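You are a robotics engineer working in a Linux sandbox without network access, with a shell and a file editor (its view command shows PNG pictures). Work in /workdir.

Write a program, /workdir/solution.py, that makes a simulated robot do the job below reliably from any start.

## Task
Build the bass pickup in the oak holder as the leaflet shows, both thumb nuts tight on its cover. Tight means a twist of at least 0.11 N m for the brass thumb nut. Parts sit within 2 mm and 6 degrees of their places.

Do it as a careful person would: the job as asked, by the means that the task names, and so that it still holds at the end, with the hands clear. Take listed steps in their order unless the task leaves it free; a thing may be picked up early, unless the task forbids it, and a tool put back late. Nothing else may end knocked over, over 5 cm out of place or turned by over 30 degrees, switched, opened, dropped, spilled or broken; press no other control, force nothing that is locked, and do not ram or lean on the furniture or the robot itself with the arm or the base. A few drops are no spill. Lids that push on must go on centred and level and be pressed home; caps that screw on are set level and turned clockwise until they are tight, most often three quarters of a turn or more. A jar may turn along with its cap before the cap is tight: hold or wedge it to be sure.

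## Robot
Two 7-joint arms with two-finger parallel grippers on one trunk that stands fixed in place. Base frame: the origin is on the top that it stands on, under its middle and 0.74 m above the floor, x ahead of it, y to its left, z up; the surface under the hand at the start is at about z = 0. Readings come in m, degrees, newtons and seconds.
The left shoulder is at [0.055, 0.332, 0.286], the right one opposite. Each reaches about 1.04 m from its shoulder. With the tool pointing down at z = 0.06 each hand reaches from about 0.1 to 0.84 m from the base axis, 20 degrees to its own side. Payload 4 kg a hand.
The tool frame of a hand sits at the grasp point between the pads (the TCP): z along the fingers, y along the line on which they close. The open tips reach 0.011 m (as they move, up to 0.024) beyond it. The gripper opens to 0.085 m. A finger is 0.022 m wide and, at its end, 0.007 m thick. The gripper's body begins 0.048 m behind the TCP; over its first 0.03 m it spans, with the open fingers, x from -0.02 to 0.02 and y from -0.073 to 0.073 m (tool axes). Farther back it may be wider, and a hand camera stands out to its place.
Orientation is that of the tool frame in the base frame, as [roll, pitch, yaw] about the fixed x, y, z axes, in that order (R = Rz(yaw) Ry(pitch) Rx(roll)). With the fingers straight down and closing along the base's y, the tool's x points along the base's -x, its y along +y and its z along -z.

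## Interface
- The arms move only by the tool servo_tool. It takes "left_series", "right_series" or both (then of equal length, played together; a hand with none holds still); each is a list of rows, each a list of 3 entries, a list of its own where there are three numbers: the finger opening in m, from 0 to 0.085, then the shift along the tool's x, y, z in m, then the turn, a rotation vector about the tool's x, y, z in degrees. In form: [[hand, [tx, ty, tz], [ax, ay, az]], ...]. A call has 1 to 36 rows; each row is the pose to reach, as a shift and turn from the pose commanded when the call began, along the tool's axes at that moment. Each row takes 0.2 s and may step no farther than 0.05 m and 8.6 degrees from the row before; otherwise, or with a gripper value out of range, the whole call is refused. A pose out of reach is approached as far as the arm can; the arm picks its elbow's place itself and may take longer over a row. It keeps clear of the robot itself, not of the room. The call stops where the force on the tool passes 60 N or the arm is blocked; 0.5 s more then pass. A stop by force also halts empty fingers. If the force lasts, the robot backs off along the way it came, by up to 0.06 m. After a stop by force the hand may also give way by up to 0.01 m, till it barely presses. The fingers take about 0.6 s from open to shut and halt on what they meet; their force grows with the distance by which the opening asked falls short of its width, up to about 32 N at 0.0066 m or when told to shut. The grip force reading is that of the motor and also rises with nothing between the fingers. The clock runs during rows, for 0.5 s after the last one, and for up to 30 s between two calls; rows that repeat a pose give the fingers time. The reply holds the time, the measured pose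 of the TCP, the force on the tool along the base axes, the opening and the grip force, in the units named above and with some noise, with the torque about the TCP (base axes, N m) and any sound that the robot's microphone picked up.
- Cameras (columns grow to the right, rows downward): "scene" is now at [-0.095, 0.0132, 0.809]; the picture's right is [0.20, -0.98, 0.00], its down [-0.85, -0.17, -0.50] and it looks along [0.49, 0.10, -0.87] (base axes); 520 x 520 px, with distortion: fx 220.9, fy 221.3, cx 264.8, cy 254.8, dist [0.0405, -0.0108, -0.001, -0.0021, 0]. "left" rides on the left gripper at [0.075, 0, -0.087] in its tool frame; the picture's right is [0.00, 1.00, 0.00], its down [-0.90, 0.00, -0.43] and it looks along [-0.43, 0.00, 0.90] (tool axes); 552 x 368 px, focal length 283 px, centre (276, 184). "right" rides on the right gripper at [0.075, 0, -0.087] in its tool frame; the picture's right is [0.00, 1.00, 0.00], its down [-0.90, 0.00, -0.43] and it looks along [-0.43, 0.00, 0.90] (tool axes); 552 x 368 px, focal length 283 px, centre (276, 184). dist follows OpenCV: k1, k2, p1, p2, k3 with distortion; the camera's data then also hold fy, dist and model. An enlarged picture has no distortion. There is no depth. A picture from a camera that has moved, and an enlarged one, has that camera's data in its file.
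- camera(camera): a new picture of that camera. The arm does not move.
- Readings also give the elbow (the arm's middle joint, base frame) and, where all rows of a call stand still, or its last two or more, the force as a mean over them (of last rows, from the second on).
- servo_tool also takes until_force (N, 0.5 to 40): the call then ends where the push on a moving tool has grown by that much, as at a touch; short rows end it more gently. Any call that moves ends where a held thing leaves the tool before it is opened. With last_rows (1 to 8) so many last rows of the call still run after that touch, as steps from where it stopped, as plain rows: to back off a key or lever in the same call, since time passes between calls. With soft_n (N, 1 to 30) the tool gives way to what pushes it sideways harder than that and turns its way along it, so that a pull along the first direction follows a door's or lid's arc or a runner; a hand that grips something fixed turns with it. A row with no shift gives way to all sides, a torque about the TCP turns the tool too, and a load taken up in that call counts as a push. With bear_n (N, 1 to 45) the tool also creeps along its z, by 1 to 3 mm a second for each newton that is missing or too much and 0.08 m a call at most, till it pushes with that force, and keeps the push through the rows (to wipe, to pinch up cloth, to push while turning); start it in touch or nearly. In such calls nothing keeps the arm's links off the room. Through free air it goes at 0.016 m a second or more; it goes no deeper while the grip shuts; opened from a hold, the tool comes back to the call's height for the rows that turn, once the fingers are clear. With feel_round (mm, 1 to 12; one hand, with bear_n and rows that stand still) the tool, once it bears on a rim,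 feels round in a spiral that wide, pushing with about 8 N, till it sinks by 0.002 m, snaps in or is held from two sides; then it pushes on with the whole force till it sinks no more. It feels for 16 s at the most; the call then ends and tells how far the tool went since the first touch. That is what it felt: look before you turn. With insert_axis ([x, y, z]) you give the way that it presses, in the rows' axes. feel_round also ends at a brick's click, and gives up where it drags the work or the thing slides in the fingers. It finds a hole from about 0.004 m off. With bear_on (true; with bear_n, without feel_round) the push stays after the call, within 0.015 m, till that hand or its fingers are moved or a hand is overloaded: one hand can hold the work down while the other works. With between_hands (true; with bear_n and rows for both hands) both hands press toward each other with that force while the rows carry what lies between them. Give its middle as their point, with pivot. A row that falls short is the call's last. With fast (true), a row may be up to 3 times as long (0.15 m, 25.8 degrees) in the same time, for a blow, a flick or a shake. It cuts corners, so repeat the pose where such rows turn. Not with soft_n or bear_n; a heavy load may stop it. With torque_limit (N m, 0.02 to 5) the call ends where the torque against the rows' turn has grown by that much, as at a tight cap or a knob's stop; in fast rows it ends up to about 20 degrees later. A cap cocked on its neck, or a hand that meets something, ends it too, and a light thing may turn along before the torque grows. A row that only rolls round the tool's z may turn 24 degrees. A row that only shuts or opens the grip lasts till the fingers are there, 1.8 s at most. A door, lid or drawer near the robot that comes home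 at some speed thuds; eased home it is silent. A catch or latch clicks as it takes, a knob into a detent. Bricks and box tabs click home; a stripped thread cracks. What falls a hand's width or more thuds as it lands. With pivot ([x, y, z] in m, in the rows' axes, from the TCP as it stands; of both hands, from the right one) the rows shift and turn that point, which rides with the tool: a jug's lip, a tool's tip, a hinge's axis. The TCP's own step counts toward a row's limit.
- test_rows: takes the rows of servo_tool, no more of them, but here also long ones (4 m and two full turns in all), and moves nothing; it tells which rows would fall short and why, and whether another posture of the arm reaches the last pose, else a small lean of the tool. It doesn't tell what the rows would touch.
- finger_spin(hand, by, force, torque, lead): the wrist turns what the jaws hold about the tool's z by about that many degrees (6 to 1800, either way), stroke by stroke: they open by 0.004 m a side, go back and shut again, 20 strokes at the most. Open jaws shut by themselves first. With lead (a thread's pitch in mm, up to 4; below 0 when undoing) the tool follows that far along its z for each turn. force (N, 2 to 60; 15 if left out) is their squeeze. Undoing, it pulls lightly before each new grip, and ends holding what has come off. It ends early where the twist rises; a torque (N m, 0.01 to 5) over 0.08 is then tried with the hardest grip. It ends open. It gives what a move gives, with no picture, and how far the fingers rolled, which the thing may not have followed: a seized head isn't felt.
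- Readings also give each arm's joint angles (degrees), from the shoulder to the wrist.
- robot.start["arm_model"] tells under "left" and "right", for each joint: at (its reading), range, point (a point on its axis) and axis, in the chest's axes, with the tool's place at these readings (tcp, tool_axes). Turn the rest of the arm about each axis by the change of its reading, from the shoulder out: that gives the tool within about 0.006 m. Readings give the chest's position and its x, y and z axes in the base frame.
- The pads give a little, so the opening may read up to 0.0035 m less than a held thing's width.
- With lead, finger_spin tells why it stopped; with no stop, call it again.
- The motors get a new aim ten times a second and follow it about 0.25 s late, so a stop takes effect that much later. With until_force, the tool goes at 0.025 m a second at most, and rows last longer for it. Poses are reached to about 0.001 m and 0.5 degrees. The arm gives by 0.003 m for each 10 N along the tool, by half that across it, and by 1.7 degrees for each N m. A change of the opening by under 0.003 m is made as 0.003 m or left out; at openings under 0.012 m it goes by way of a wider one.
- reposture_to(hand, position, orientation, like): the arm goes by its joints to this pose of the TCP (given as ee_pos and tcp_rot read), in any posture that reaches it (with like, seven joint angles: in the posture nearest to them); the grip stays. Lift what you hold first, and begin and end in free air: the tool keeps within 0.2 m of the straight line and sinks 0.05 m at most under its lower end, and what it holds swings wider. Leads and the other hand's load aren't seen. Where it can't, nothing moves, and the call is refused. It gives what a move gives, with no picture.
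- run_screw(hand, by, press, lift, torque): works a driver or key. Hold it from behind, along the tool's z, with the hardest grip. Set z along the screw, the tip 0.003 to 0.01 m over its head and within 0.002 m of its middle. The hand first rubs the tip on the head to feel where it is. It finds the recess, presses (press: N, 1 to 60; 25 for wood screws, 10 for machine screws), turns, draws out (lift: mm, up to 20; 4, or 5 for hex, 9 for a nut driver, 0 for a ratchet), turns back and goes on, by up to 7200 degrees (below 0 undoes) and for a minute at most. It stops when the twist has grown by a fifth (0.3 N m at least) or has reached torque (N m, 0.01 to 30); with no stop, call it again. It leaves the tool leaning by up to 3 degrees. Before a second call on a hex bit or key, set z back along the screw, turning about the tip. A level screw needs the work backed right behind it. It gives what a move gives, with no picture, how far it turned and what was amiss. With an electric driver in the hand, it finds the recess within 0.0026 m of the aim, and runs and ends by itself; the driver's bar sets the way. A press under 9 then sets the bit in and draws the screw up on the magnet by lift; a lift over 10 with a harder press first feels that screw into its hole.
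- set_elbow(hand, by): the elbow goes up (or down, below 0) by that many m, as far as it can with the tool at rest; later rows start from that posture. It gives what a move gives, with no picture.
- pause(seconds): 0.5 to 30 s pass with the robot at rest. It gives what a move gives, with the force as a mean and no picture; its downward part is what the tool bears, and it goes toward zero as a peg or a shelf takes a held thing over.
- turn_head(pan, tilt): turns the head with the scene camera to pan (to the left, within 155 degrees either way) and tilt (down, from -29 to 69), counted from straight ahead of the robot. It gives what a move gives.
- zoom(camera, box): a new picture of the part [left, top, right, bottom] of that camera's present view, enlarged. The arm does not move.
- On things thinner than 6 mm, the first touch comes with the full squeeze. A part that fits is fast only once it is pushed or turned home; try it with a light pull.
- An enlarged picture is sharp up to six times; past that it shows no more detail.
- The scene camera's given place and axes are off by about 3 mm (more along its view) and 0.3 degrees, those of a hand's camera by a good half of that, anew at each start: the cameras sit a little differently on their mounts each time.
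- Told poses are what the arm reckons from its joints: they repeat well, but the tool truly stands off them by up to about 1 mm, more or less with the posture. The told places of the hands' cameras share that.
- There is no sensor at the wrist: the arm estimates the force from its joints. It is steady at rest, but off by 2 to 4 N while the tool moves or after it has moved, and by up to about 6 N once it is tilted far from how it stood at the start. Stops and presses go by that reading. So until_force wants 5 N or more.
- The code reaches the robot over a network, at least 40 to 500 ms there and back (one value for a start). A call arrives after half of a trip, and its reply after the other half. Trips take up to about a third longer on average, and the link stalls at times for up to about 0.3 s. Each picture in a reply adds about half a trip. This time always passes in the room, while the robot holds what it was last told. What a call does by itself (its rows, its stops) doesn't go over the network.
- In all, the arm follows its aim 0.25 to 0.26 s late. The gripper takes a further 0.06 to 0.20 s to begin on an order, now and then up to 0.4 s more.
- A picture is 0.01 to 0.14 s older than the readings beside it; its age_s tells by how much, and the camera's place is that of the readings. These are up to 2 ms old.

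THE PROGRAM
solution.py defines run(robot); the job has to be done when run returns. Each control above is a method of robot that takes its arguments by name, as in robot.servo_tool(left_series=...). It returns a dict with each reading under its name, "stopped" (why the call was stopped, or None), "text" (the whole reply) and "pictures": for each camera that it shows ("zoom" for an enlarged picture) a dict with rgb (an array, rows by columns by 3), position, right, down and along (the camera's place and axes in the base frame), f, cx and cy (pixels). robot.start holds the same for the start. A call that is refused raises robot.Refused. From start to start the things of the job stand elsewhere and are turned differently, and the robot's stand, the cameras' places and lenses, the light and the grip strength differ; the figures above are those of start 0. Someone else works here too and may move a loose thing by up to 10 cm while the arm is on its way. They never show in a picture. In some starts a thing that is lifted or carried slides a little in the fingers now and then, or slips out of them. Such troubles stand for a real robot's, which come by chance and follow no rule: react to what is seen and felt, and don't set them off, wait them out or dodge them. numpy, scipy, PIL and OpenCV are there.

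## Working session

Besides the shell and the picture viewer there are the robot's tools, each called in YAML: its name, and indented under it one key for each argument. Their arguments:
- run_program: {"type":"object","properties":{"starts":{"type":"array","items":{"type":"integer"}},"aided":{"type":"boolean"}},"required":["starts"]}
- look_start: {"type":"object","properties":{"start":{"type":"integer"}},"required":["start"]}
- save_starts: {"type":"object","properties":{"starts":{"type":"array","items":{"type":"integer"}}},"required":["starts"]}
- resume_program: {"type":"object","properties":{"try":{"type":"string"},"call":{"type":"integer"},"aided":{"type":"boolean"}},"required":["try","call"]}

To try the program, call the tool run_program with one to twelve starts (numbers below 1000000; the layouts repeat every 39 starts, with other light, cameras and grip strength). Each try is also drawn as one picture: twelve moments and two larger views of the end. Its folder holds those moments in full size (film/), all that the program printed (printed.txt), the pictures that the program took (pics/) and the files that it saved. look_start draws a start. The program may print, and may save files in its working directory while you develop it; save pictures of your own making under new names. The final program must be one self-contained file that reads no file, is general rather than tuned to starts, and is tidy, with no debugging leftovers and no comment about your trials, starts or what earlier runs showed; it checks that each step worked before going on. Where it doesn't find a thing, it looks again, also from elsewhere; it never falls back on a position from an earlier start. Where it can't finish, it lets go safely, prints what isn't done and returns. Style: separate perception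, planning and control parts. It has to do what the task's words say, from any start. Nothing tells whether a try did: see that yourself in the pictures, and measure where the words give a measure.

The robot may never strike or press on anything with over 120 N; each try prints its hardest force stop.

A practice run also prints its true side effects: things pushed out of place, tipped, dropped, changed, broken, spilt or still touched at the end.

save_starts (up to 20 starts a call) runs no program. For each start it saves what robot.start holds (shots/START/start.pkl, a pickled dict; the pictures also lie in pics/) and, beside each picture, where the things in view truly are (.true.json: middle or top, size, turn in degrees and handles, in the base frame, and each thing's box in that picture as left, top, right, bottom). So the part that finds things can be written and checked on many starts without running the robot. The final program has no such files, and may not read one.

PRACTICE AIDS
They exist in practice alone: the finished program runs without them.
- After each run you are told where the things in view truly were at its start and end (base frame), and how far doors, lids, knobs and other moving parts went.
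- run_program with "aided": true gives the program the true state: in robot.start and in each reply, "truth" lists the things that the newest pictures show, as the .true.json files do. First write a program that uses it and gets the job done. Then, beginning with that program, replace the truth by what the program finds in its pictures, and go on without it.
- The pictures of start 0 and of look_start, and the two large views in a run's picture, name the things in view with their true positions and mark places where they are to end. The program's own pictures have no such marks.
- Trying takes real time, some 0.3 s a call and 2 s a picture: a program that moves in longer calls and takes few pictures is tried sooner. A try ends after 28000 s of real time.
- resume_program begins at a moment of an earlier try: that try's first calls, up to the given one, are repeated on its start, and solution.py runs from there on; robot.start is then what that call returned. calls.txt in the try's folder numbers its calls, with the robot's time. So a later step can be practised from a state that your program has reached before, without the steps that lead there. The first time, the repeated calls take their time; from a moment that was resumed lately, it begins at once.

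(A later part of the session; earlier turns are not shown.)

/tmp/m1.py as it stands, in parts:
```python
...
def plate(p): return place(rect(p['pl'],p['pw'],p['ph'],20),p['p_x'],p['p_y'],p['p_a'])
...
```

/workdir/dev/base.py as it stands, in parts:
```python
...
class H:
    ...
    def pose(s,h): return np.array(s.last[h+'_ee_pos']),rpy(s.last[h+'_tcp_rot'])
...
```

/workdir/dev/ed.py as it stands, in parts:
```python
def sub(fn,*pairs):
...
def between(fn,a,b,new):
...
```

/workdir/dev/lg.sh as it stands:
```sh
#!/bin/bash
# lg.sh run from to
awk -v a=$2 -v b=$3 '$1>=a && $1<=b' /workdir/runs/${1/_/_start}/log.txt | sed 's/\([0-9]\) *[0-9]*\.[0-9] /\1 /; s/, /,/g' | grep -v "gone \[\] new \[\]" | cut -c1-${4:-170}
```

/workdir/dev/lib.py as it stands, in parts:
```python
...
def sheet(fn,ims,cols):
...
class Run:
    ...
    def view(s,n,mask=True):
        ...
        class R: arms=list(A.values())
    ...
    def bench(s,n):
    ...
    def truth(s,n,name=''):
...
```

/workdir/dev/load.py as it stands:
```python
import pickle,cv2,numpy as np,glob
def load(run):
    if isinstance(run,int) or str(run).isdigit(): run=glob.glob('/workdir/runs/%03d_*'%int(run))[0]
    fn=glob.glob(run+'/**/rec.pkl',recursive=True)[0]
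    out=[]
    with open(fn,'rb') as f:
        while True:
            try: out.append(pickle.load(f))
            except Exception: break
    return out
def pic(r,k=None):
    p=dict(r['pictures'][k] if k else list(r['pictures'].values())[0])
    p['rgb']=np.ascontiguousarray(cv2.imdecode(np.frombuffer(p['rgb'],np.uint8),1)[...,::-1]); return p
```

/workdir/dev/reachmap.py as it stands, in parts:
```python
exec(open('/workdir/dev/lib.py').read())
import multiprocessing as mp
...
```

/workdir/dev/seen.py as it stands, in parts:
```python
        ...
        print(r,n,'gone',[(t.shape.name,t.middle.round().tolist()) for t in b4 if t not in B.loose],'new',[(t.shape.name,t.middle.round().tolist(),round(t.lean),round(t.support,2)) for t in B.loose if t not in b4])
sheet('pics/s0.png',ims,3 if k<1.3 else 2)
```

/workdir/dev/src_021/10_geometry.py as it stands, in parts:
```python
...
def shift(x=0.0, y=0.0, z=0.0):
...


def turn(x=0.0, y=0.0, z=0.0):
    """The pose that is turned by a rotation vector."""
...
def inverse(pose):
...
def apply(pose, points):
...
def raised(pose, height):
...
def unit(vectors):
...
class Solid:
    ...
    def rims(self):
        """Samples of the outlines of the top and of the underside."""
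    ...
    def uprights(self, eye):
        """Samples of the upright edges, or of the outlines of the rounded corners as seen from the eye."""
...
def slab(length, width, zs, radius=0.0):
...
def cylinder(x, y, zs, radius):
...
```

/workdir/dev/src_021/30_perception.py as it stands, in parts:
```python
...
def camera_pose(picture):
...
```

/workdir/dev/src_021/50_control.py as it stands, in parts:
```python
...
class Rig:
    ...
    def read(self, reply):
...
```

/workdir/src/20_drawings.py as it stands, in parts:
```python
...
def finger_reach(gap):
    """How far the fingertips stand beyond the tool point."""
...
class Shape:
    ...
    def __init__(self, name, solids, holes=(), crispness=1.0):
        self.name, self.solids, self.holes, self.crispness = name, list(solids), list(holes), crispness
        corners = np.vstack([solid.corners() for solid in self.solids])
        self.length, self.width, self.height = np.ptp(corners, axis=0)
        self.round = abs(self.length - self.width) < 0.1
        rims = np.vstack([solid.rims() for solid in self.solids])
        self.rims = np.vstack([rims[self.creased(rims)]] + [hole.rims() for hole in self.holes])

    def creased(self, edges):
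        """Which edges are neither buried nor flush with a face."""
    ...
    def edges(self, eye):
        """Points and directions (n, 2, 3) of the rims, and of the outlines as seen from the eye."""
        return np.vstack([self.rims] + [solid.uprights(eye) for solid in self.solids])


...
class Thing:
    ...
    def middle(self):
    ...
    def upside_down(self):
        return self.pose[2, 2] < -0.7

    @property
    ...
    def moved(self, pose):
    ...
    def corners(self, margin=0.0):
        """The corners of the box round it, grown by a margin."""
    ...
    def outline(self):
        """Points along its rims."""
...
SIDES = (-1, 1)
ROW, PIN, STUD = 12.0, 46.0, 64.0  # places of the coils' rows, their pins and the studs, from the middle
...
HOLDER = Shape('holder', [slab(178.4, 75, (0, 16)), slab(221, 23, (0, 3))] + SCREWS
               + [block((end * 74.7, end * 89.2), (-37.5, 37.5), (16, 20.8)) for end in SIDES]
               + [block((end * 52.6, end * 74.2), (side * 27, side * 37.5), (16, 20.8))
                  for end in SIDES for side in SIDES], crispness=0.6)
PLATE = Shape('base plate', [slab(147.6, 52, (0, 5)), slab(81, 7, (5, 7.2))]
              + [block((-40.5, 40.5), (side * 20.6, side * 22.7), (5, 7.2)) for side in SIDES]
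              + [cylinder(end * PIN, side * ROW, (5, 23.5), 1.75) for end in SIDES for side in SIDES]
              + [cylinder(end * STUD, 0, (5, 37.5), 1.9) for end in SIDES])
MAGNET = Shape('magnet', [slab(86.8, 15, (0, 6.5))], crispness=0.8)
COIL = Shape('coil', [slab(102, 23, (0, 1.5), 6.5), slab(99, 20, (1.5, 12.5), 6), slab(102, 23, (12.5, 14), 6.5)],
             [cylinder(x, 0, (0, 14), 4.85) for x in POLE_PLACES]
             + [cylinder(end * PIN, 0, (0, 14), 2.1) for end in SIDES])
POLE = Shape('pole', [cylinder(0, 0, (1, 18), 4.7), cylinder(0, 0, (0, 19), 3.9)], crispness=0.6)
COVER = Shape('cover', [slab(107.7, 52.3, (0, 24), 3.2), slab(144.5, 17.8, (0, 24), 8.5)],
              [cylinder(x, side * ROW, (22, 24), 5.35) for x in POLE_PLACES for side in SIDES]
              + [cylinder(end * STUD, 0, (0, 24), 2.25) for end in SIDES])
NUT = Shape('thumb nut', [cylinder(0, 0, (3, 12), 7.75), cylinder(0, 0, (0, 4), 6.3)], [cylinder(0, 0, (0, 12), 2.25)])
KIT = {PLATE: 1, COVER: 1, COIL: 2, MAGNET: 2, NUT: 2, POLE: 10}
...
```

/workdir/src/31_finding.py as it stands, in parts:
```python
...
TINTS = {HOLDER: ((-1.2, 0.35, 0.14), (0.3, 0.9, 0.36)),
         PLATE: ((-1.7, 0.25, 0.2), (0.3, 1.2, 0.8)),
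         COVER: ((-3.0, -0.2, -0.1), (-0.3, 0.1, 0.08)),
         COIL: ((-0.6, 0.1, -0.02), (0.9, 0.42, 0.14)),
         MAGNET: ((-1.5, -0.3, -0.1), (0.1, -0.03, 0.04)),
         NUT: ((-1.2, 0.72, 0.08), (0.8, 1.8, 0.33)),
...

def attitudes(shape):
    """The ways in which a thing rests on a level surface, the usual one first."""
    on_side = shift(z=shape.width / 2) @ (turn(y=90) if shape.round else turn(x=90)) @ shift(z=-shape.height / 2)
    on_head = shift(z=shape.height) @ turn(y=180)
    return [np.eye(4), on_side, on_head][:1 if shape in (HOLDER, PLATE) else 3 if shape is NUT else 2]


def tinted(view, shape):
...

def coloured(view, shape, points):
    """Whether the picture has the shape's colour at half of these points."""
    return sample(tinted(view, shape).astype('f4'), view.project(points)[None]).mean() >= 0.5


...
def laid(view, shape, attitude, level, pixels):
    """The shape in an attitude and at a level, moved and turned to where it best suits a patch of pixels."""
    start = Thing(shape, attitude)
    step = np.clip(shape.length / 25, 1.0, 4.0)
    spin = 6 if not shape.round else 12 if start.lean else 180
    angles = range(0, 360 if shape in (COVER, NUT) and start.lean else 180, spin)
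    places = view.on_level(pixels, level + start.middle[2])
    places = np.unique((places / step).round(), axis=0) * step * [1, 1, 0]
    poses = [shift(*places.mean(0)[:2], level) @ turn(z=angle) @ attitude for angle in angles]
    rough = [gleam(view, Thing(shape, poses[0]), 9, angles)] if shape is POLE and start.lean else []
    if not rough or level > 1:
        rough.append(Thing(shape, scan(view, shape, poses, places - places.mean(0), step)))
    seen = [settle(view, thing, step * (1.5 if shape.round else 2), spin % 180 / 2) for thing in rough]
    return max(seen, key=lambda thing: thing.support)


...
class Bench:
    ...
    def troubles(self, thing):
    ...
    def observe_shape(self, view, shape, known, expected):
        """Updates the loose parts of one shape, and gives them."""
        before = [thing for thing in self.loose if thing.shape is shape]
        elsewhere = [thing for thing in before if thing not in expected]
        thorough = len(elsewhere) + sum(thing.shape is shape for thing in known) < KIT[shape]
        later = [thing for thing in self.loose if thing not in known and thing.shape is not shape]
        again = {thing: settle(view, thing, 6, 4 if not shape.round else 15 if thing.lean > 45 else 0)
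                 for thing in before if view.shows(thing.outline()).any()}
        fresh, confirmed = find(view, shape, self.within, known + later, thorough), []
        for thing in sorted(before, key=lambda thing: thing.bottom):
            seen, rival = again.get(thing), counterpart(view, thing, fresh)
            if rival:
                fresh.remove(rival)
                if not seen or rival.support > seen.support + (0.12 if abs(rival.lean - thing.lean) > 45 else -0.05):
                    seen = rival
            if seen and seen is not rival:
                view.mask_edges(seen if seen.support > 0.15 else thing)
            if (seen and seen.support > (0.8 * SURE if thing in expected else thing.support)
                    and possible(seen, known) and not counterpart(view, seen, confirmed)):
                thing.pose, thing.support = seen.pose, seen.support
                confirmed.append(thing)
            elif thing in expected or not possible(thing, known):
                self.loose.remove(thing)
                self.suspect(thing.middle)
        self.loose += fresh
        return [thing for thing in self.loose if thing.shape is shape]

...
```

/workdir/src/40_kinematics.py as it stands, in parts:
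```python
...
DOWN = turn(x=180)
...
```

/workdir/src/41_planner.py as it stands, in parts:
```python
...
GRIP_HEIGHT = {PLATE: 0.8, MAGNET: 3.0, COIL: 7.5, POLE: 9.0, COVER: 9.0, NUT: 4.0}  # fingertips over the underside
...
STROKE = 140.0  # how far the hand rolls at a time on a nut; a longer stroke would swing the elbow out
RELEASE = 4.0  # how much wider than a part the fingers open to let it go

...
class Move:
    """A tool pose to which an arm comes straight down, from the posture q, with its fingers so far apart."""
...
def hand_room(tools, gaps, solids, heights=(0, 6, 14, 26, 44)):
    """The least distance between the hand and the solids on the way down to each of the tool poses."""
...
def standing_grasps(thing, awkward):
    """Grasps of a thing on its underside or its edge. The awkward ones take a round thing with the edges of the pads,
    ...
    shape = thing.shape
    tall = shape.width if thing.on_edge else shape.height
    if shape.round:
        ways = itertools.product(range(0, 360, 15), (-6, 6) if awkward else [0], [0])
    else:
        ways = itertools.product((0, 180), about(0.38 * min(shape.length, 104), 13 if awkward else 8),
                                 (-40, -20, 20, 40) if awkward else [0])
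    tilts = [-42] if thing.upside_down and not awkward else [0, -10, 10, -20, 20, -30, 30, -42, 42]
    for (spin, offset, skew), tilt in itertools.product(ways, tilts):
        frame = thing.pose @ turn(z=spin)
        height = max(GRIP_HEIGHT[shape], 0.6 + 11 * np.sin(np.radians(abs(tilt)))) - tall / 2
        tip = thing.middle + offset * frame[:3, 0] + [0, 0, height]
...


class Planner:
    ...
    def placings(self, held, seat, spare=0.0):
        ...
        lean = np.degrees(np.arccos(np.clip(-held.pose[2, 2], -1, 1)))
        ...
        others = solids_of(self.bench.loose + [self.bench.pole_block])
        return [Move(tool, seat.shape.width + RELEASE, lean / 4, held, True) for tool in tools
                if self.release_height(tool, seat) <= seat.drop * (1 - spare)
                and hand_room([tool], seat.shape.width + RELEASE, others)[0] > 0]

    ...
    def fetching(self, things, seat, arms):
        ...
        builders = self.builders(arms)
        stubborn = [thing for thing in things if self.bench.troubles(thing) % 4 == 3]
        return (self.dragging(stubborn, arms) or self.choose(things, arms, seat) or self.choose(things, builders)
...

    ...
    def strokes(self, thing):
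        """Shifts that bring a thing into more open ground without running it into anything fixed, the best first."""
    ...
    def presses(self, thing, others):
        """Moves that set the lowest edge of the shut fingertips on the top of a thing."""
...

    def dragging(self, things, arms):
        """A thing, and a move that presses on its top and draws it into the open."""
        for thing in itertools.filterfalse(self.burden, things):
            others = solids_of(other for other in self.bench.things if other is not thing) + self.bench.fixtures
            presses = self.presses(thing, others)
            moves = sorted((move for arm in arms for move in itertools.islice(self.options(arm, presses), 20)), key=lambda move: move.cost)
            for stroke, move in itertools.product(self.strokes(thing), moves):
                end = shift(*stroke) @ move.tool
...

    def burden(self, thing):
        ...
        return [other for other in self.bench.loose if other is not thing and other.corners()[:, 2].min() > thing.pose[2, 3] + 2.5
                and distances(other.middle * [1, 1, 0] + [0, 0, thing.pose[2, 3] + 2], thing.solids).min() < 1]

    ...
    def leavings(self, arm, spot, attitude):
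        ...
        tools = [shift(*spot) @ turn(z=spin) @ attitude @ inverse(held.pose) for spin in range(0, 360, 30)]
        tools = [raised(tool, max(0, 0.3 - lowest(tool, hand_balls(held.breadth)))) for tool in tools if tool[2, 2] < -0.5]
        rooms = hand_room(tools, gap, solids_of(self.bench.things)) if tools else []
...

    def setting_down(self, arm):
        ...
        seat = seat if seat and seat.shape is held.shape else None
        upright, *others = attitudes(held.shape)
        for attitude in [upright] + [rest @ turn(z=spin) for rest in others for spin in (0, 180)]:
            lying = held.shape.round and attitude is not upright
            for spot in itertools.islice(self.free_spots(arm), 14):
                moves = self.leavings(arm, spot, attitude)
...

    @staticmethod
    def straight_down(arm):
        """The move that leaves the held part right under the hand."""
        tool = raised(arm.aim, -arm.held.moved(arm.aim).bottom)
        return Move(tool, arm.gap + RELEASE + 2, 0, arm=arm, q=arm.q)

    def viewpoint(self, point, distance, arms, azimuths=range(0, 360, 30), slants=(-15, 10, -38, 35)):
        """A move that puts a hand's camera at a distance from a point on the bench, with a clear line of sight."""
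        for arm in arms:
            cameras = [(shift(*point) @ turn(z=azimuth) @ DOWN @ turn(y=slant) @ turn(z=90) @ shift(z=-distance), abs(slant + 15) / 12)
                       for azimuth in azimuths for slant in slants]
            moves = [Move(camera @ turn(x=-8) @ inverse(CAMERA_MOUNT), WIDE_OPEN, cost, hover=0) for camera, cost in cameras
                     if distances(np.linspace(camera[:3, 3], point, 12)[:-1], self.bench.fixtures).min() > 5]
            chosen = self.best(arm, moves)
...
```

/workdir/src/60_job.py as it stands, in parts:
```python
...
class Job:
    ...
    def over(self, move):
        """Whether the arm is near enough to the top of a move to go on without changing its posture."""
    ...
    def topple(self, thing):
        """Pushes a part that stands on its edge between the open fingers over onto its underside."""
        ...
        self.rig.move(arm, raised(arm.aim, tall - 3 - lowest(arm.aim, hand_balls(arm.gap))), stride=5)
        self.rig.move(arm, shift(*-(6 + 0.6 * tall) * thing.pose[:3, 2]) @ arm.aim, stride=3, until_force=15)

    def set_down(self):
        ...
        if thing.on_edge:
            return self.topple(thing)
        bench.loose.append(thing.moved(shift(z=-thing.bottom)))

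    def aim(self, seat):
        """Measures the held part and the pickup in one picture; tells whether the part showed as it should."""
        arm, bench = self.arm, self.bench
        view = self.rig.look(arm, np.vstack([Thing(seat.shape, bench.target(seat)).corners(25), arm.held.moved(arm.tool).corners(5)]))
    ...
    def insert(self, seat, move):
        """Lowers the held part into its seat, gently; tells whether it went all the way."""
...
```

```bash
cd /workdir; cat > dev/lost.py <<'EOF'
exec(open('/workdir/dev/lib.py').read())
# lost.py run:name:x,y,z:from ... : crops of the hand pictures that show a place
ims=[]
for a in sys.argv[1:]:
    rn,xyz,n0=a.split(':');R=Run(rn);p=np.array(list(map(float,xyz.split(','))));got=[]
    for n,(name,kw,r) in R.calls.items():
        if name=='zoom' and n>int(n0) and kw['camera']!='scene' and len(got)<4:
            P=pic(r);cp=camera_pose(P);l=apply(inverse(cp),p);uv=np.array([P['cx'],P['cy']])+P['f']*l[:2]/l[2]
            if l[2]>50 and 40<uv[0]<P['rgb'].shape[1]-40 and 40<uv[1]<P['rgb'].shape[0]-40:
                s=P['f']/l[2];w=int(85*s);M=cv2.getRectSubPix(P['rgb'],(2*w,int(1.4*w)),tuple(map(float,uv)))
                im=cv2.resize(((M/255.)**.7*255).astype('u1'),(360,252),interpolation=cv2.INTER_CUBIC);cv2.putText(im,f'{rn}:{n}',(5,15),0,.5,(255,0,0),1);got.append(im)
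    ims+=got+[np.zeros((252,360,3),'u1')]*(4-len(got))
sheet('pics/s0.png',ims,4)
EOF
export OMP_NUM_THREADS=1 OPENBLAS_NUM_THREADS=1; python3 dev/lost.py 024_10:265,-173,11:134 024_30:308,-190,11:194 024_35:353,-68,11:283 024_36:345,200,24:195
```

```text
(no output)
```

View /workdir/pics/s0.png

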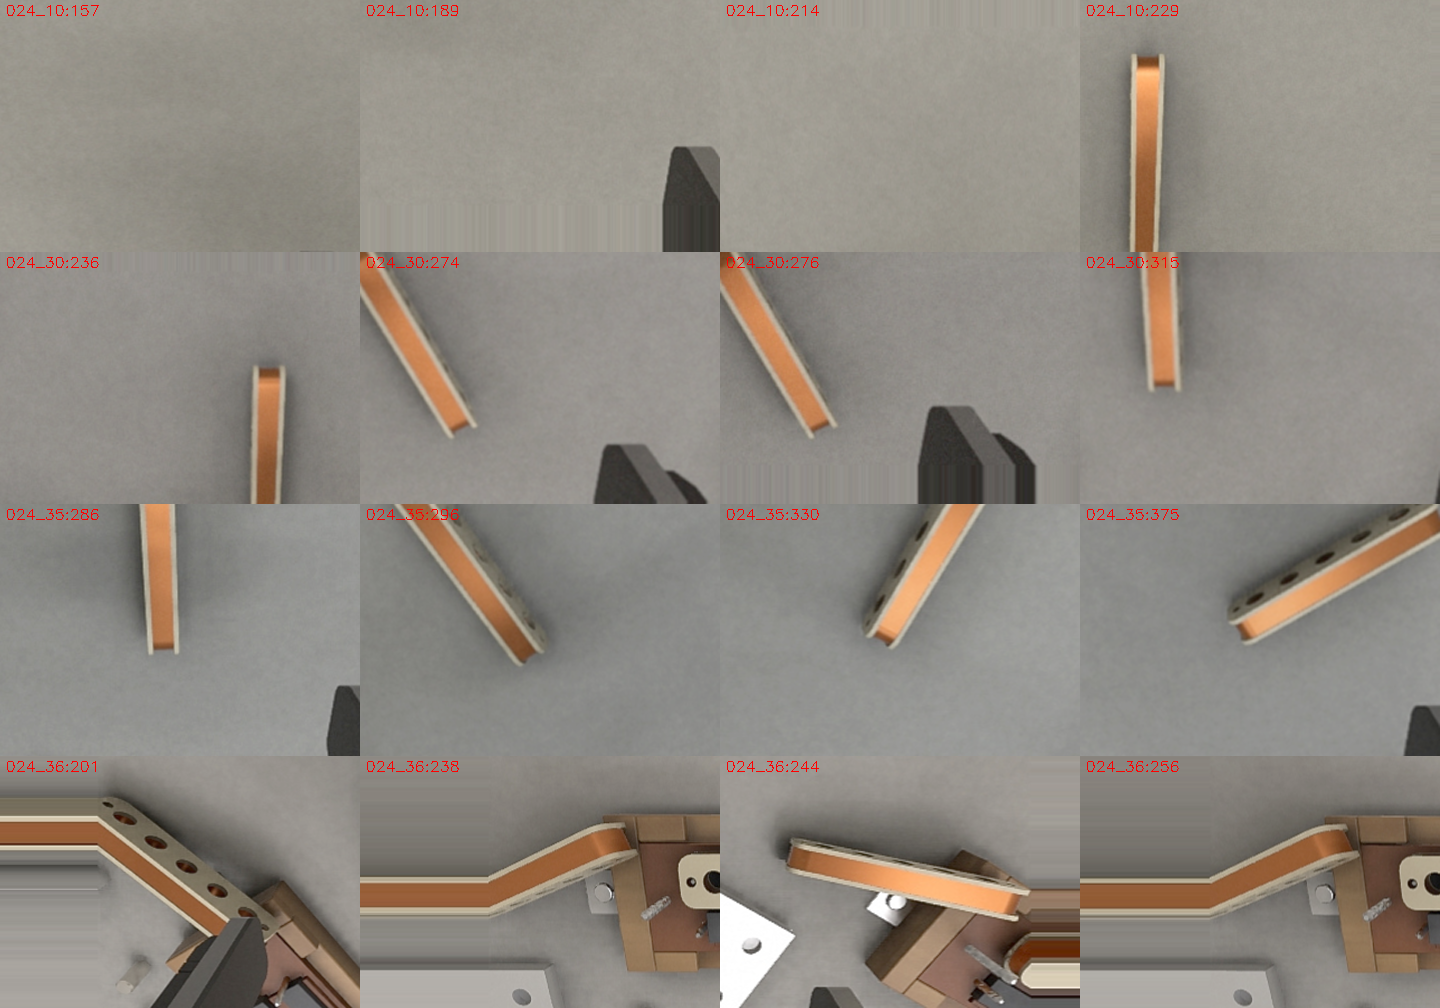

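```bash
cd /workdir; export OMP_NUM_THREADS=1 OPENBLAS_NUM_THREADS=1; python3 dev/lost.py 024_31:238,28,13:36 024_32:458,88,12:471 024_33:384,362,26:504 024_34:353,14,28:614
```

```text
(no output)
```

View /workdir/pics/s0.png

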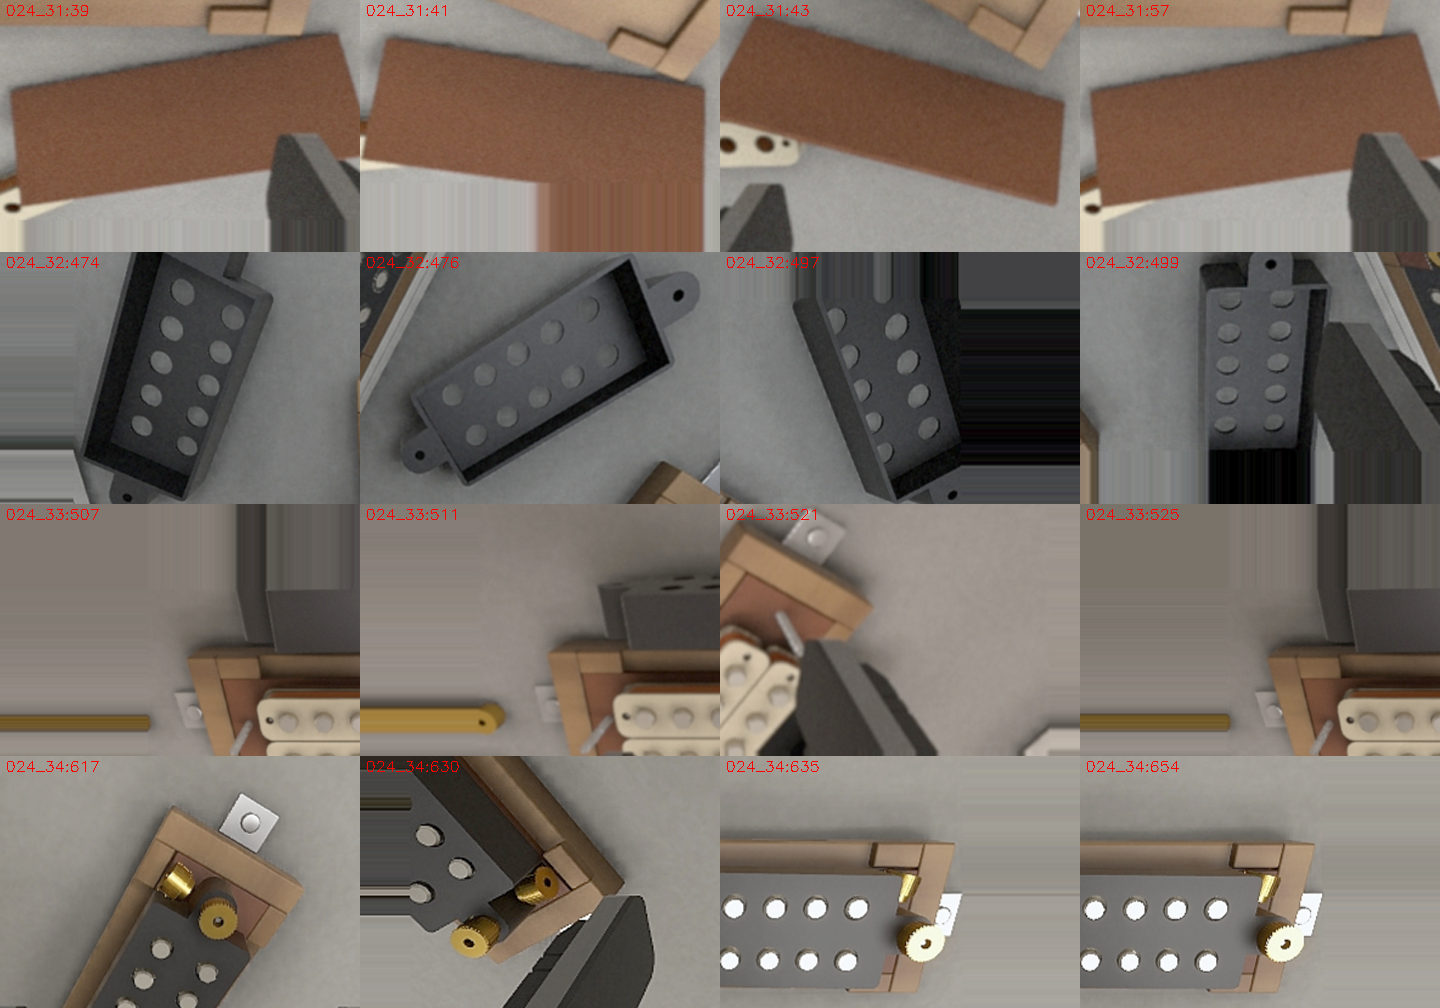

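```bash
cd /workdir; for s in runs/024_start*; do echo "$s $(grep -h DROP $s/log.txt | awk '{print $4}' | cut -d@ -f1 | sort | uniq -c | tr -s ' \n' ' ')"; done; echo; grep -h "slipped" runs/01[789]_*/log.txt runs/02[0-3]_*/log.txt | sed 's/.* the \([a-z ]*\) has slipped.*/\1/' | sort | uniq -c; ls -d runs/01[789]_* runs/02[0-3]_* | wc -l; dev/lg.sh 024_33 504 600 200
```

```text
runs/024_start1  1 coil 1 cover 2 magnet 3 pole 
runs/024_start10  2 coil 
runs/024_start24  3 pole 
runs/024_start30  2 coil 
runs/024_start31  1 base 
runs/024_start32  1 base 1 coil 1 cover 1 magnet 1 pole 
runs/024_start33  1 base 1 cover 1 magnet 3 pole 
runs/024_start34  1 base 1 coil 2 magnet 4 pole 2 thumb 
runs/024_start35  2 coil 1 magnet 
runs/024_start36  2 coil 2 magnet 
runs/024_start37  4 pole 2 thumb 
runs/024_start38  1 coil 2 magnet 4 pole 

      1 base plate
      1 coil
      2 cover
     13 magnet
     13 pole
62
 504 !! SETBACK cover the cover has slipped out of the fingers
 507 register s0.55 d=[0.3,-0.3,0.2,-0.1,-0.0,0.1]
 507 inspect False [0.1,-0.5,-1.4,2.5,1.4,1.3] s0.22
 509 register s0.55 d=[-0.1,0.0,-0.1,-0.0,0.0,-0.0]
 509 inspect False [0.4,-1.2,-0.1,0.2,-0.0,0.5] s0.15
 511 look_at [[385.4,246.2,20.0],210] -> view
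 511 attempt == cover open
 513 look_at [[513.5,257.1,8.0]] -> view
 515 look_at [[194.1,135.5,8.0]] -> view
 517 look_at [[54.8,-5.2,8.0]] -> view
 519 look_at [[514.7,17.1,8.0]] -> view
 521 look_at [[233.0,355.7,8.0]] -> view
 523 look_at [[212.2,515.6,8.0]] -> view
 523 !! SETBACK cover no cover is to be found
 525 register s0.55 d=[-0.2,-0.4,-0.2,0.0,-0.0,-0.0]
 525 inspect False [0.7,-0.1,-2.3,2.2,0.5,0.9] s0.19
 527 register s0.56 d=[0.1,-0.1,0.4,-0.0,0.0,0.0]
 527 inspect False [0.4,-1.2,-0.2,0.2,0.0,0.6] s0.17
 529 look_at [[335.1,275.8,22.3],210] -> view
 529 attempt == cover open
 531 look_at [[453.0,356.8,8.0]] -> view
 533 look_at [[254.9,-24.2,8.0]] -> view
 535 look_at [[532.3,497.2,8.0]] -> view
 537 look_at [[493.9,177.0,8.0]] -> view
 539 look_at [[133.2,315.2,8.0]] -> view
 541 look_at [[513.2,317.1,8.0]] -> view
 541 !! SETBACK cover no cover is to be found
 543 register s0.56 d=[-0.2,0.3,-0.2,0.0,-0.0,-0.1]
 543 inspect False [0.6,-0.6,-2.2,1.5,0.7,0.8] s0.20
 545 register s0.56 d=[0.3,-0.2,-0.2,-0.0,0.0,0.1]
 545 inspect False [0.5,-1.1,-0.1,0.3,0.0,0.7] s0.16
 547 look_at [[335.6,275.7,22.5],210] -> view
 547 attempt == cover open
 549 look_at [[372.8,396.4,8.0]] -> view
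 551 look_at [[333.7,216.2,8.0]] -> view
 551 observe gone [] new ['cover@[397.5,258.8,26.5] h91 up0.01 s0.56']
 551 fetching [cover@[397.5,258.8,26.5] h91 up0.01 s0.56,Move(left [397.5,258.8,77.8] tilt0 yaw105 gap0 c0.2 stroke [18. 30.])]
 553 fetching [cover@[397.7,258.5,26.4] h91 up0.01 s0.63,Move(left [397.7,258.5,77.7] tilt0 yaw105 gap0 c0.0 stroke [18. 30.])]
 555 lower 2.6 err [-0.3 -0. ] z 76.3
 557 drag [cover@[415.7,287.3,26.4] h91 up0.01 s0.63,Move(left [397.7,258.5,77.7] tilt0 yaw105 gap0 c0.0 stroke [18. 30.])] -> None
 557 attempt == cover open
 561 look_at [[406.4,273.7,26.4],210] -> view
 561 attempt == cover open
 561 fetching [cover@[415.7,287.3,26.4] h91 up0.01 s0.63,Move(left [415.7,287.3,33.1] tilt0 yaw91 gap40 c0.2)]
 563 fetching [cover@[415.1,288.3,26.5] h91 up0.00 s0.72,Move(left [415.1,288.3,33.2] tilt0 yaw91 gap40 c0.0)]
 565 lower -0.5 err [-0.2  0.1] z 32.7
 567 !! SETBACK cover the fingers did not get hold of the cover
 571 look_at [[415.1,288.3,26.5],210] -> view
 571 observe gone [] new ['cover@[406.7,288.5,25.3] h-88 up0.00 s0.58']
 571 attempt == cover open
 571 fetching [cover@[406.7,288.5,25.3] h-88 up0.00 s0.58,Move(left [406.7,288.5,32.0] tilt0 yaw92 gap33 c5.5)]
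 573 fetching [cover@[406.8,288.2,26.6] h-89 up0.00 s0.75,Move(left [406.8,288.2,33.3] tilt0 yaw91 gap40 c5.0)]
 575 lower -0.5 err [0.2 0.1] z 32.8
 577 !! SETBACK cover the fingers did not get hold of the cover
 581 look_at [[406.8,288.2,26.6],210] -> view
 581 observe gone [] new ['cover@[396.5,288.0,25.6] h-88 up0.00 s0.56']
 581 attempt == cover open
 581 fetching [cover@[396.5,288.0,25.6] h-88 up0.00 s0.56,Move(left [396.5,288.0,77.3] tilt0 yaw105 gap0 c0.2 stroke [18. 30.])]
 583 fetching [cover@[396.8,287.3,26.4] h-89 up-0.00 s0.51,Move(left [396.8,287.3,76.7] tilt0 yaw105 gap0 c0.0 stroke [18. 30.])]
 585 lower 3.5 err [-0.1 -0.1] z 76.2
 587 drag [cover@[415.3,316.6,26.4] h-89 up-0.00 s0.51,Move(left [396.8,287.3,76.7] tilt0 yaw105 gap0 c0.0 stroke [18. 30.])] -> None
 587 attempt == cover open
 591 look_at [[405.5,302.4,26.4],210] -> view
 591 attempt == cover open
 591 fetching [cover@[414.4,317.9,26.5] h-88 up-0.00 s0.55,Move(left [414.4,317.9,33.2] tilt0 yaw92 gap40 c0.2)]
 593 fetching [cover@[414.7,317.7,26.6] h-88 up0.00 s0.77,Move(left [414.7,317.7,33.3] tilt0 yaw92 gap40 c0.0)]
 595 lower -0.1 err [-0.3 -0.3] z 33.2
 597 !! SETBACK cover the fingers did not get hold of the cover
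```

```bash
cd /workdir; cp -r src dev/src_024; export OMP_NUM_THREADS=1 OPENBLAS_NUM_THREADS=1; cat dev/ed.py; cat > /tmp/t.py <<'EOF'
exec(open('/workdir/dev/lib.py').read())
np.set_printoptions(precision=2)
for rn,n in (('024_10',229),('024_30',236),('024_30',274),('024_35',286),('024_35',296),('024_35',375),('024_36',201),('024_36',244),('024_36',238)):
    R=Run(rn);v=R.view(n);t=v.tints;m=(t[...,1]>.7)&(t[...,2]>.3)&(t[...,0]>-.9)
    m=cv2.erode(m.astype('u1'),np.ones((3,3)))>0
    print(rn,n,m.sum(),np.percentile(t[m],[5,50,95],axis=0).T.round(2).tolist(),R.truth(n,'coil'))
R=Run('024_31');v=R.view(39);t=v.tints;m=tinted(v,PLATE)>0;print(np.percentile(t[m],[5,50,95],axis=0).T.round(2).tolist())
EOF
python3 /tmp/t.py; python3 dev/why.py cover 024_33:511,529 2>&1 | tail -3; python3 dev/why.py cover 024_33:511 024_33:529 024_33:547 | cut -c1-300
```

```text
def sub(fn,*pairs):
    import glob;fn=glob.glob('/workdir/src/%s*'%fn)[0] if '/' not in fn else fn
    s=open(fn).read()
    for a,b in zip(pairs[::2],pairs[1::2]):
        assert a in s,(fn,a)
        s=s.replace(a,b)
    open(fn,'w').write(s)
def between(fn,a,b,new):
    import glob;fn=glob.glob('/workdir/src/%s*'%fn)[0] if '/' not in fn else fn
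    s=open(fn).read();i=s.index(a);j=s.index(b,i) if b else len(s)
    open(fn,'w').write(s[:i]+new+s[j:])
024_10 229 2866 [[-0.86, -0.63, 0.19], [0.94, 1.06, 1.16], [0.46, 0.56, 1.02]] [('wound coil', [347.0, 76.0, 35.0], None, 0), ('wound coil', [320.0, -181.0, 11.0], None, 90)]
024_30 236 3272 [[-0.85, -0.66, -0.05], [0.74, 1.05, 1.17], [0.44, 0.53, 0.58]] [('wound coil', [346.0, 77.0, 35.0], None, 0), ('wound coil', [328.0, -130.0, 11.0], None, 90)]
024_30 274 2174 [[-0.74, -0.14, 0.03], [0.72, 1.06, 1.12], [0.43, 0.53, 0.57]] [('wound coil', [346.0, 77.0, 35.0], None, 0), ('wound coil', [328.0, -130.0, 11.0], None, 90)]
024_35 286 2798 [[-0.68, -0.12, 0.13], [0.72, 1.06, 1.13], [0.44, 0.53, 0.56]] [('wound coil', [347.0, 178.0, 35.0], None, 0), ('wound coil', [395.0, -60.0, 11.0], None, 90)]
024_35 296 4243 [[-0.84, -0.72, -0.14], [0.73, 0.8, 1.14], [0.44, 0.57, 0.84]] [('wound coil', [347.0, 178.0, 35.0], None, 0), ('wound coil', [395.0, -60.0, 11.0], None, 90)]
024_35 375 2139 [[-0.83, -0.37, 0.28], [0.85, 1.01, 1.13], [0.41, 0.56, 1.04]] [('wound coil', [347.0, 178.0, 35.0], None, 0), ('wound coil', [395.0, -60.0, 11.0], None, 90)]
024_36 201 1574 [[-0.63, -0.59, -0.56], [1.05, 1.12, 1.15], [0.53, 0.56, 0.57]] [('wound coil', [345.0, 200.0, 24.0], None, 95), ('wound coil', [443.0, 155.0, 7.0], None, 0)]
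024_36 244 1851 [[-0.71, 0.15, 0.28], [0.87, 1.02, 1.13], [0.4, 0.49, 0.57]] [('wound coil', [345.0, 200.0, 24.0], None, 95), ('wound coil', [346.0, 78.0, 35.0], None, 0)]
024_36 238 2191 [[-0.69, -0.66, -0.53], [1.06, 1.15, 1.19], [0.54, 0.57, 0.58]] [('wound coil', [345.0, 200.0, 24.0], None, 95), ('wound coil', [346.0, 78.0, 35.0], None, 0)]
[[-0.87, -0.35, -0.09], [0.42, 0.57, 0.76], [0.21, 0.26, 0.46]]
    rn,n=a.split(':');n=int(n);R=Run(rn);v=R.view(n);B=R.bench(max(n,R.states[0][0]+1));L=[]
                        ~~~^^^
ValueError: invalid literal for int() with base 10: '511,529'
024_33:511 7 1.9s [([397.0, 258.0, 28.0], 90, np.float64(0.45), np.float64(0.39), 1.2), ([397.0, 258.0, 26.0], 90, np.float64(0.43), np.float64(0.37), 0.2), ([384.0, 237.0, 12.0], 0, np.float64(0.09), np.float64(0.09), -0.6)]
024_33:529 7 1.7s [([397.0, 259.0, 26.0], 90, np.float64(0.35), np.float64(0.29), 0.1), ([410.0, 260.0, 12.0], 0, np.float64(0.06), np.float64(0.06), -0.1), ([412.0, 253.0, 19.0], 29, np.float64(0.08), 0.0, -21.7)]
024_33:547 7 1.6s [([397.0, 258.0, 26.0], 90, np.float64(0.38), np.float64(0.32), 0.1), ([410.0, 259.0, 12.0], 0, np.float64(0.07), np.float64(0.07), -0.1), ([410.0, 257.0, 18.0], 17, np.float64(0.11), 0.0, -14.3)]
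```

View /workdir/pics/s0.png

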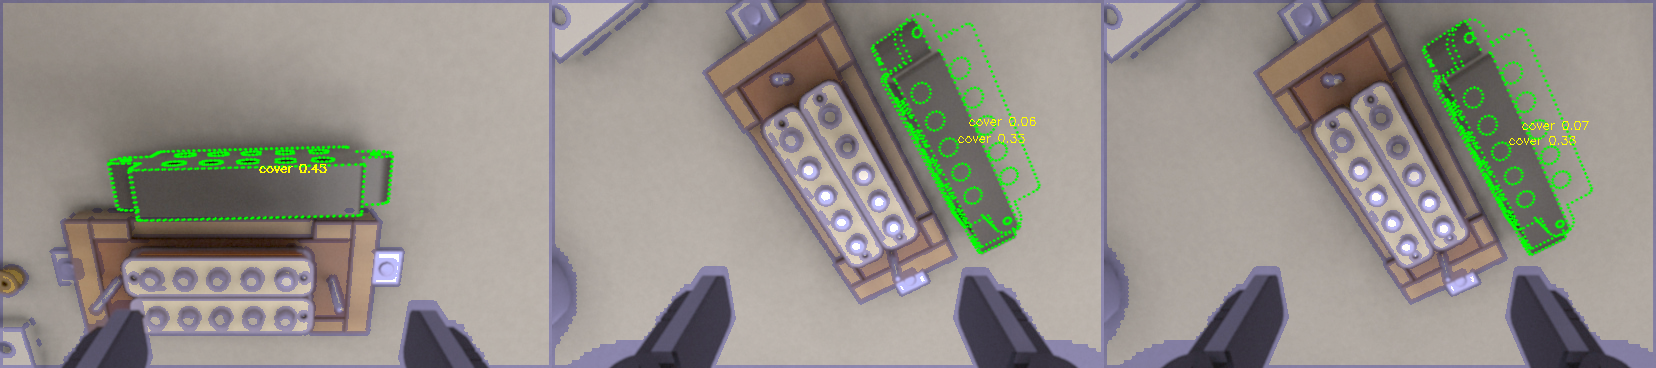

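```bash
cd /workdir; export OMP_NUM_THREADS=1 OPENBLAS_NUM_THREADS=1; cat > /tmp/e.py <<'EOF'
exec(open('/workdir/dev/ed.py').read())
sub('20',"""        self.rims = np.vstack([rims[self.creased(rims)]] + [hole.rims() for hole in self.holes])
""","""        self.rims = rims[self.creased(rims)]
        self.mouths = [hole.rims() for hole in self.holes]
""",
'''        """Points and directions (n, 2, 3) of the rims, and of the outlines as seen from the eye."""
        return np.vstack([self.rims] + [solid.uprights(eye) for solid in self.solids])
''','''        """Points and directions (n, 2, 3) of the rims, outlines and holes; the last do not show from the side."""
        mouths = self.mouths if abs(unit(eye - [0, 0, self.height / 2])[2]) > 0.35 else []
        return np.vstack([self.rims] + mouths + [solid.uprights(eye) for solid in self.solids])
''',
"""              + [cylinder(end * STUD, 0, (0, 24), 2.25) for end in SIDES])
""","""              + [cylinder(end * STUD, 0, (0, 24), 2.25) for end in SIDES] + [slab(104, 48.6, (0, 22), 1.5)])
""")
between('31','TINTS =','SURE =',"""TINTS = {HOLDER: [((-1.2, 0.35, 0.14), (0.3, 0.9, 0.36))],
         PLATE: [((-1.7, 0.25, 0.2), (0.3, 1.2, 0.8))],
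         COVER: [((-3.0, -0.2, -0.1), (-0.3, 0.1, 0.08))],
         COIL: [((-0.6, 0.1, -0.02), (0.9, 0.42, 0.14)), ((-0.9, 0.8, 0.36), (0.6, 1.3, 0.65))],  # bobbin and wire
         MAGNET: [((-1.5, -0.3, -0.1), (0.1, -0.03, 0.04))],
         NUT: [((-1.2, 0.72, 0.08), (0.8, 1.8, 0.33))],
         POLE: [((-0.75, -0.25, -0.12), (2.5, 0.25, 0.12))]}
""")
between('31','def attitudes','def coloured','''def resting(shape, rotation):
    """The pose of a shape that is turned so and then set on the ground, with its middle over the origin."""
    thing = Thing(shape, rotation)
    return shift(*-thing.middle[:2], -thing.bottom) @ rotation


def attitudes(shape):
    """The ways in which a thing rests on a level surface, the usual one first. The plate may lean on its studs."""
    turns = {HOLDER: [], PLATE: [(129, 0)], MAGNET: [(90, 0)], COIL: [(90, 0)], POLE: [(0, 90)],
             COVER: [(90, 0), (0, 180)], NUT: [(0, 90), (0, 180)]}
    return [resting(shape, turn(*angles)) for angles in [(0, 0)] + turns[shape]]


def tinted(view, shape):
    return np.max([cv2.inRange(view.tints, *bounds) for bounds in TINTS[shape]], 0) // 255


''')
sub('31',"360 if shape in (COVER, NUT) and start.lean else 180","360 if shape in (PLATE, COVER, NUT) and start.lean else 180",
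"(0.12 if abs(rival.lean - thing.lean) > 45 else -0.05)","(0.12 if rival.pose[:3, 2] @ thing.pose[:3, 2] < 0.7 else -0.05)")
EOF
python3 /tmp/e.py; grep -n "bottom\|corners()\[" src/*.py | cut -c1-170
```

```text
src/20_drawings.py:72:    def bottom(self):
src/20_drawings.py:73:        return self.corners()[:, 2].min()
src/30_perception.py:131:    (left, top), (right, bottom) = np.clip([span.min(0) - margin, span.max(0) + margin], 0, None).astype(int)
src/30_perception.py:132:    window = np.s_[top:bottom, left:right]
src/31_finding.py:20:    return shift(*-thing.middle[:2], -thing.bottom) @ rotation
src/31_finding.py:48:    if not seen or thing.bottom > 1:
src/31_finding.py:80:    tops = np.array([solid.corners()[:, 2].max() for solid in solids])
src/31_finding.py:119:        borne = distances([*thing.middle[:2], thing.bottom - 1], floors(others)).min() < 1.5
src/31_finding.py:121:        borne = thing.bottom < (3 if thing.shape.round else 10) or separation(thing, others) < 4
src/31_finding.py:122:    return borne and min(separation(thing, larger), thing.bottom) > (-6 if thing.askew else -3)
src/31_finding.py:135:    propped = thing.askew or thing.bottom > 2
src/31_finding.py:154:        starts = [thing for thing in plain if thing.bottom > 10 and thing.support > 0.28]
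src/31_finding.py:347:        for thing in sorted(before, key=lambda thing: thing.bottom):
src/41_planner.py:293:        top = max(solid.corners()[:, 2].max() for solid in thing.solids if min(solid.half[:2]) > 3)
src/41_planner.py:319:        return [other for other in self.bench.loose if other is not thing and other.corners()[:, 2].min() > thing.pose[2, 3] + 2.5
src/41_planner.py:376:        tool = raised(arm.aim, -arm.held.moved(arm.aim).bottom)
src/60_job.py:179:        depth = 4 + thing.askew * (thing.corners()[:, 2].max() - thing.middle[2])
src/60_job.py:221:        bench.loose.append(thing.moved(shift(z=-thing.bottom)))
```

```bash
cd /workdir; export OMP_NUM_THREADS=1 OPENBLAS_NUM_THREADS=1; cat > /tmp/e.py <<'EOF'
exec(open('/workdir/dev/ed.py').read())
sub('20',"""        return self.corners()[:, 2].min()
""","""        return self.outline()[:, 2].min()

    @property
    def top(self):
        return self.outline()[:, 2].max()
""",
"""        return self.pose[2, 2] < -0.7
""","""        return self.pose[2, 2] < -0.4

    @property
    def on_studs(self):
        \"\"\"Whether it is the base plate, face down and propped up by its own studs.\"\"\"
        return self.shape is PLATE and self.upside_down
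""")
sub('31',"propped = thing.askew or thing.bottom > 2","propped = thing.askew and not thing.on_studs or thing.bottom > 2")
sub('41',"""One on its head is taken so that it can be laid on its side.\"\"\"""","""One on its head is taken so that it can be turned over.\"\"\"""",
"""    if shape.round:
        ways = itertools.product(range(0, 360, 15), (-6, 6) if awkward else [0], [0])
    else:
""","""    overturn = thing.upside_down and not awkward
    if shape.round:
        ways = itertools.product(range(0, 360, 15), (-6, 6) if awkward else [0], [0])
    elif overturn:
        ways = itertools.product((0, 180), (-40, -32), [0])
    else:
""",
"tilts = [-42] if thing.upside_down and not awkward else","tilts = [-42] if overturn else",
"height = max(GRIP_HEIGHT[shape], 0.6 + 11 * np.sin(np.radians(abs(tilt)))) - tall / 2",
"height = max(GRIP_HEIGHT[shape], 0.6 + 11 * np.sin(np.radians(abs(tilt))), thing.on_edge * (tall - 16)) - tall / 2",
"if self.bench.troubles(thing) % 4 == 3]","if self.bench.troubles(thing) % 4 == 3 or thing.on_studs]",
'''    def dragging(self, things, arms):
        """A thing, and a move that presses on its top and draws it into the open."""
''','''    @staticmethod
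    def rightings(plate, others):
        """Moves that bring the shut fingers beside the raised edge of the plate on its studs, and strokes that roll it back."""
        outward = unit(plate.pose[:3, 2] * [1, 1, 0])
        edge = apply(plate.pose, [0, np.sign(plate.pose[2, 1]) * PLATE.width / 2, 0])
        tools = [shift(*edge + 22 * outward + offset * plate.pose[:3, 0]) @ turn(z=azimuth) @ DOWN @ shift(z=-finger_reach(0))
                 for offset in about(24, 24) for azimuth in range(0, 360, 30)]
        rooms = hand_room([raised(tool, -26) for tool in tools], 0, others + plate.solids)
        return [Move(tool, 0, 0) for tool, room in zip(tools, rooms) if room > 0], [[0, 0, 28] - 75 * outward]

    def dragging(self, things, arms):
        """A thing, and a move that presses on its top and draws it into the open, or one that rolls it over."""
''',
"""            presses = self.presses(thing, others)
""","""            presses, strokes = self.rightings(thing, others) if thing.on_studs else (self.presses(thing, others), self.strokes(thing))
""",
"itertools.product(self.strokes(thing), moves)","itertools.product(strokes, moves)",
"other.corners()[:, 2].min() > thing.pose[2, 3] + 2.5","other.bottom > thing.bottom + 2.5",
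"[0, 0, thing.pose[2, 3] + 2], thing.solids)","[0, 0, thing.bottom + 2], thing.solids)",
"""for tool in tools if tool[2, 2] < -0.5]""","""for tool in tools
                 if tool[2, 2] < (-0.5 if tool[2, 3] < 95 else -0.15)]""",
"""        upright, *others = attitudes(held.shape)
""","""        upright, *others = attitudes(held.shape)
        if held.shape is COVER and held.pose[2, 2] > 0.5:
            others.insert(0, COVER_UPENDED)
""",
"RELEASE = 4.0 ","COVER_UPENDED = shift(-COVER.length / 2) @ turn(y=-60) @ shift(COVER.length / 2)  # from here it settles the right way up\nRELEASE = 4.0 ")
sub('60',"depth = 4 + thing.askew * (thing.corners()[:, 2].max() - thing.middle[2])","depth = 4 + thing.askew * (thing.top - thing.bottom) / 2",
"(6 + 0.6 * tall)","(6 + 0.7 * tall)",
"""            return self.topple(thing)
        bench.loose.append(thing.moved(shift(z=-thing.bottom)))
""","""            self.topple(thing)
        elif thing.lean > 45 and not thing.shape.round:
            self.unseen = thing.middle
        else:
            bench.loose.append(thing.moved(shift(z=-thing.bottom)))
""")
EOF
python3 /tmp/e.py; python3 dev/seen.py 0.9 024_10:229 024_30:236,274 024_35:286,375 024_36:201,244,256 024_31:39,41,43 024_32:474,476,499 024_33:511,529 024_34:617,630 | cut -c1-260
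```

```text
024_10 229 gone [] new []
024_30 236 gone [] new []
024_30 274 gone [('pole', [325.0, -129.0, 5.0]), ('pole', [368.0, -109.0, 5.0])] new [('coil', [329.0, -128.0, 20.0], 82, np.float64(0.53))]
024_35 286 gone [] new []
024_35 375 gone [] new []
024_36 201 gone [] new [('coil', [345.0, 200.0, 22.0], 86, np.float64(0.7))]
024_36 244 gone [] new []
024_36 256 gone [] new []
024_31 39 gone [] new []
024_31 41 gone [] new [('base plate', [238.0, 29.0, 14.0], 53, np.float64(0.64))]
024_31 43 gone [] new [('base plate', [238.0, 28.0, 14.0], 55, np.float64(0.52))]
024_32 474 gone [] new [('cover', [459.0, 88.0, 13.0], 0, np.float64(0.6))]
024_32 476 gone [] new [('cover', [459.0, 89.0, 13.0], 1, np.float64(0.54))]
024_32 499 gone [] new [('cover', [458.0, 88.0, 12.0], 0, np.float64(0.53))]
024_33 511 gone [] new []
024_33 529 gone [] new [('cover', [397.0, 259.0, 26.0], 89, np.float64(0.59))]
024_34 617 gone [] new []
024_34 630 gone [] new []
```

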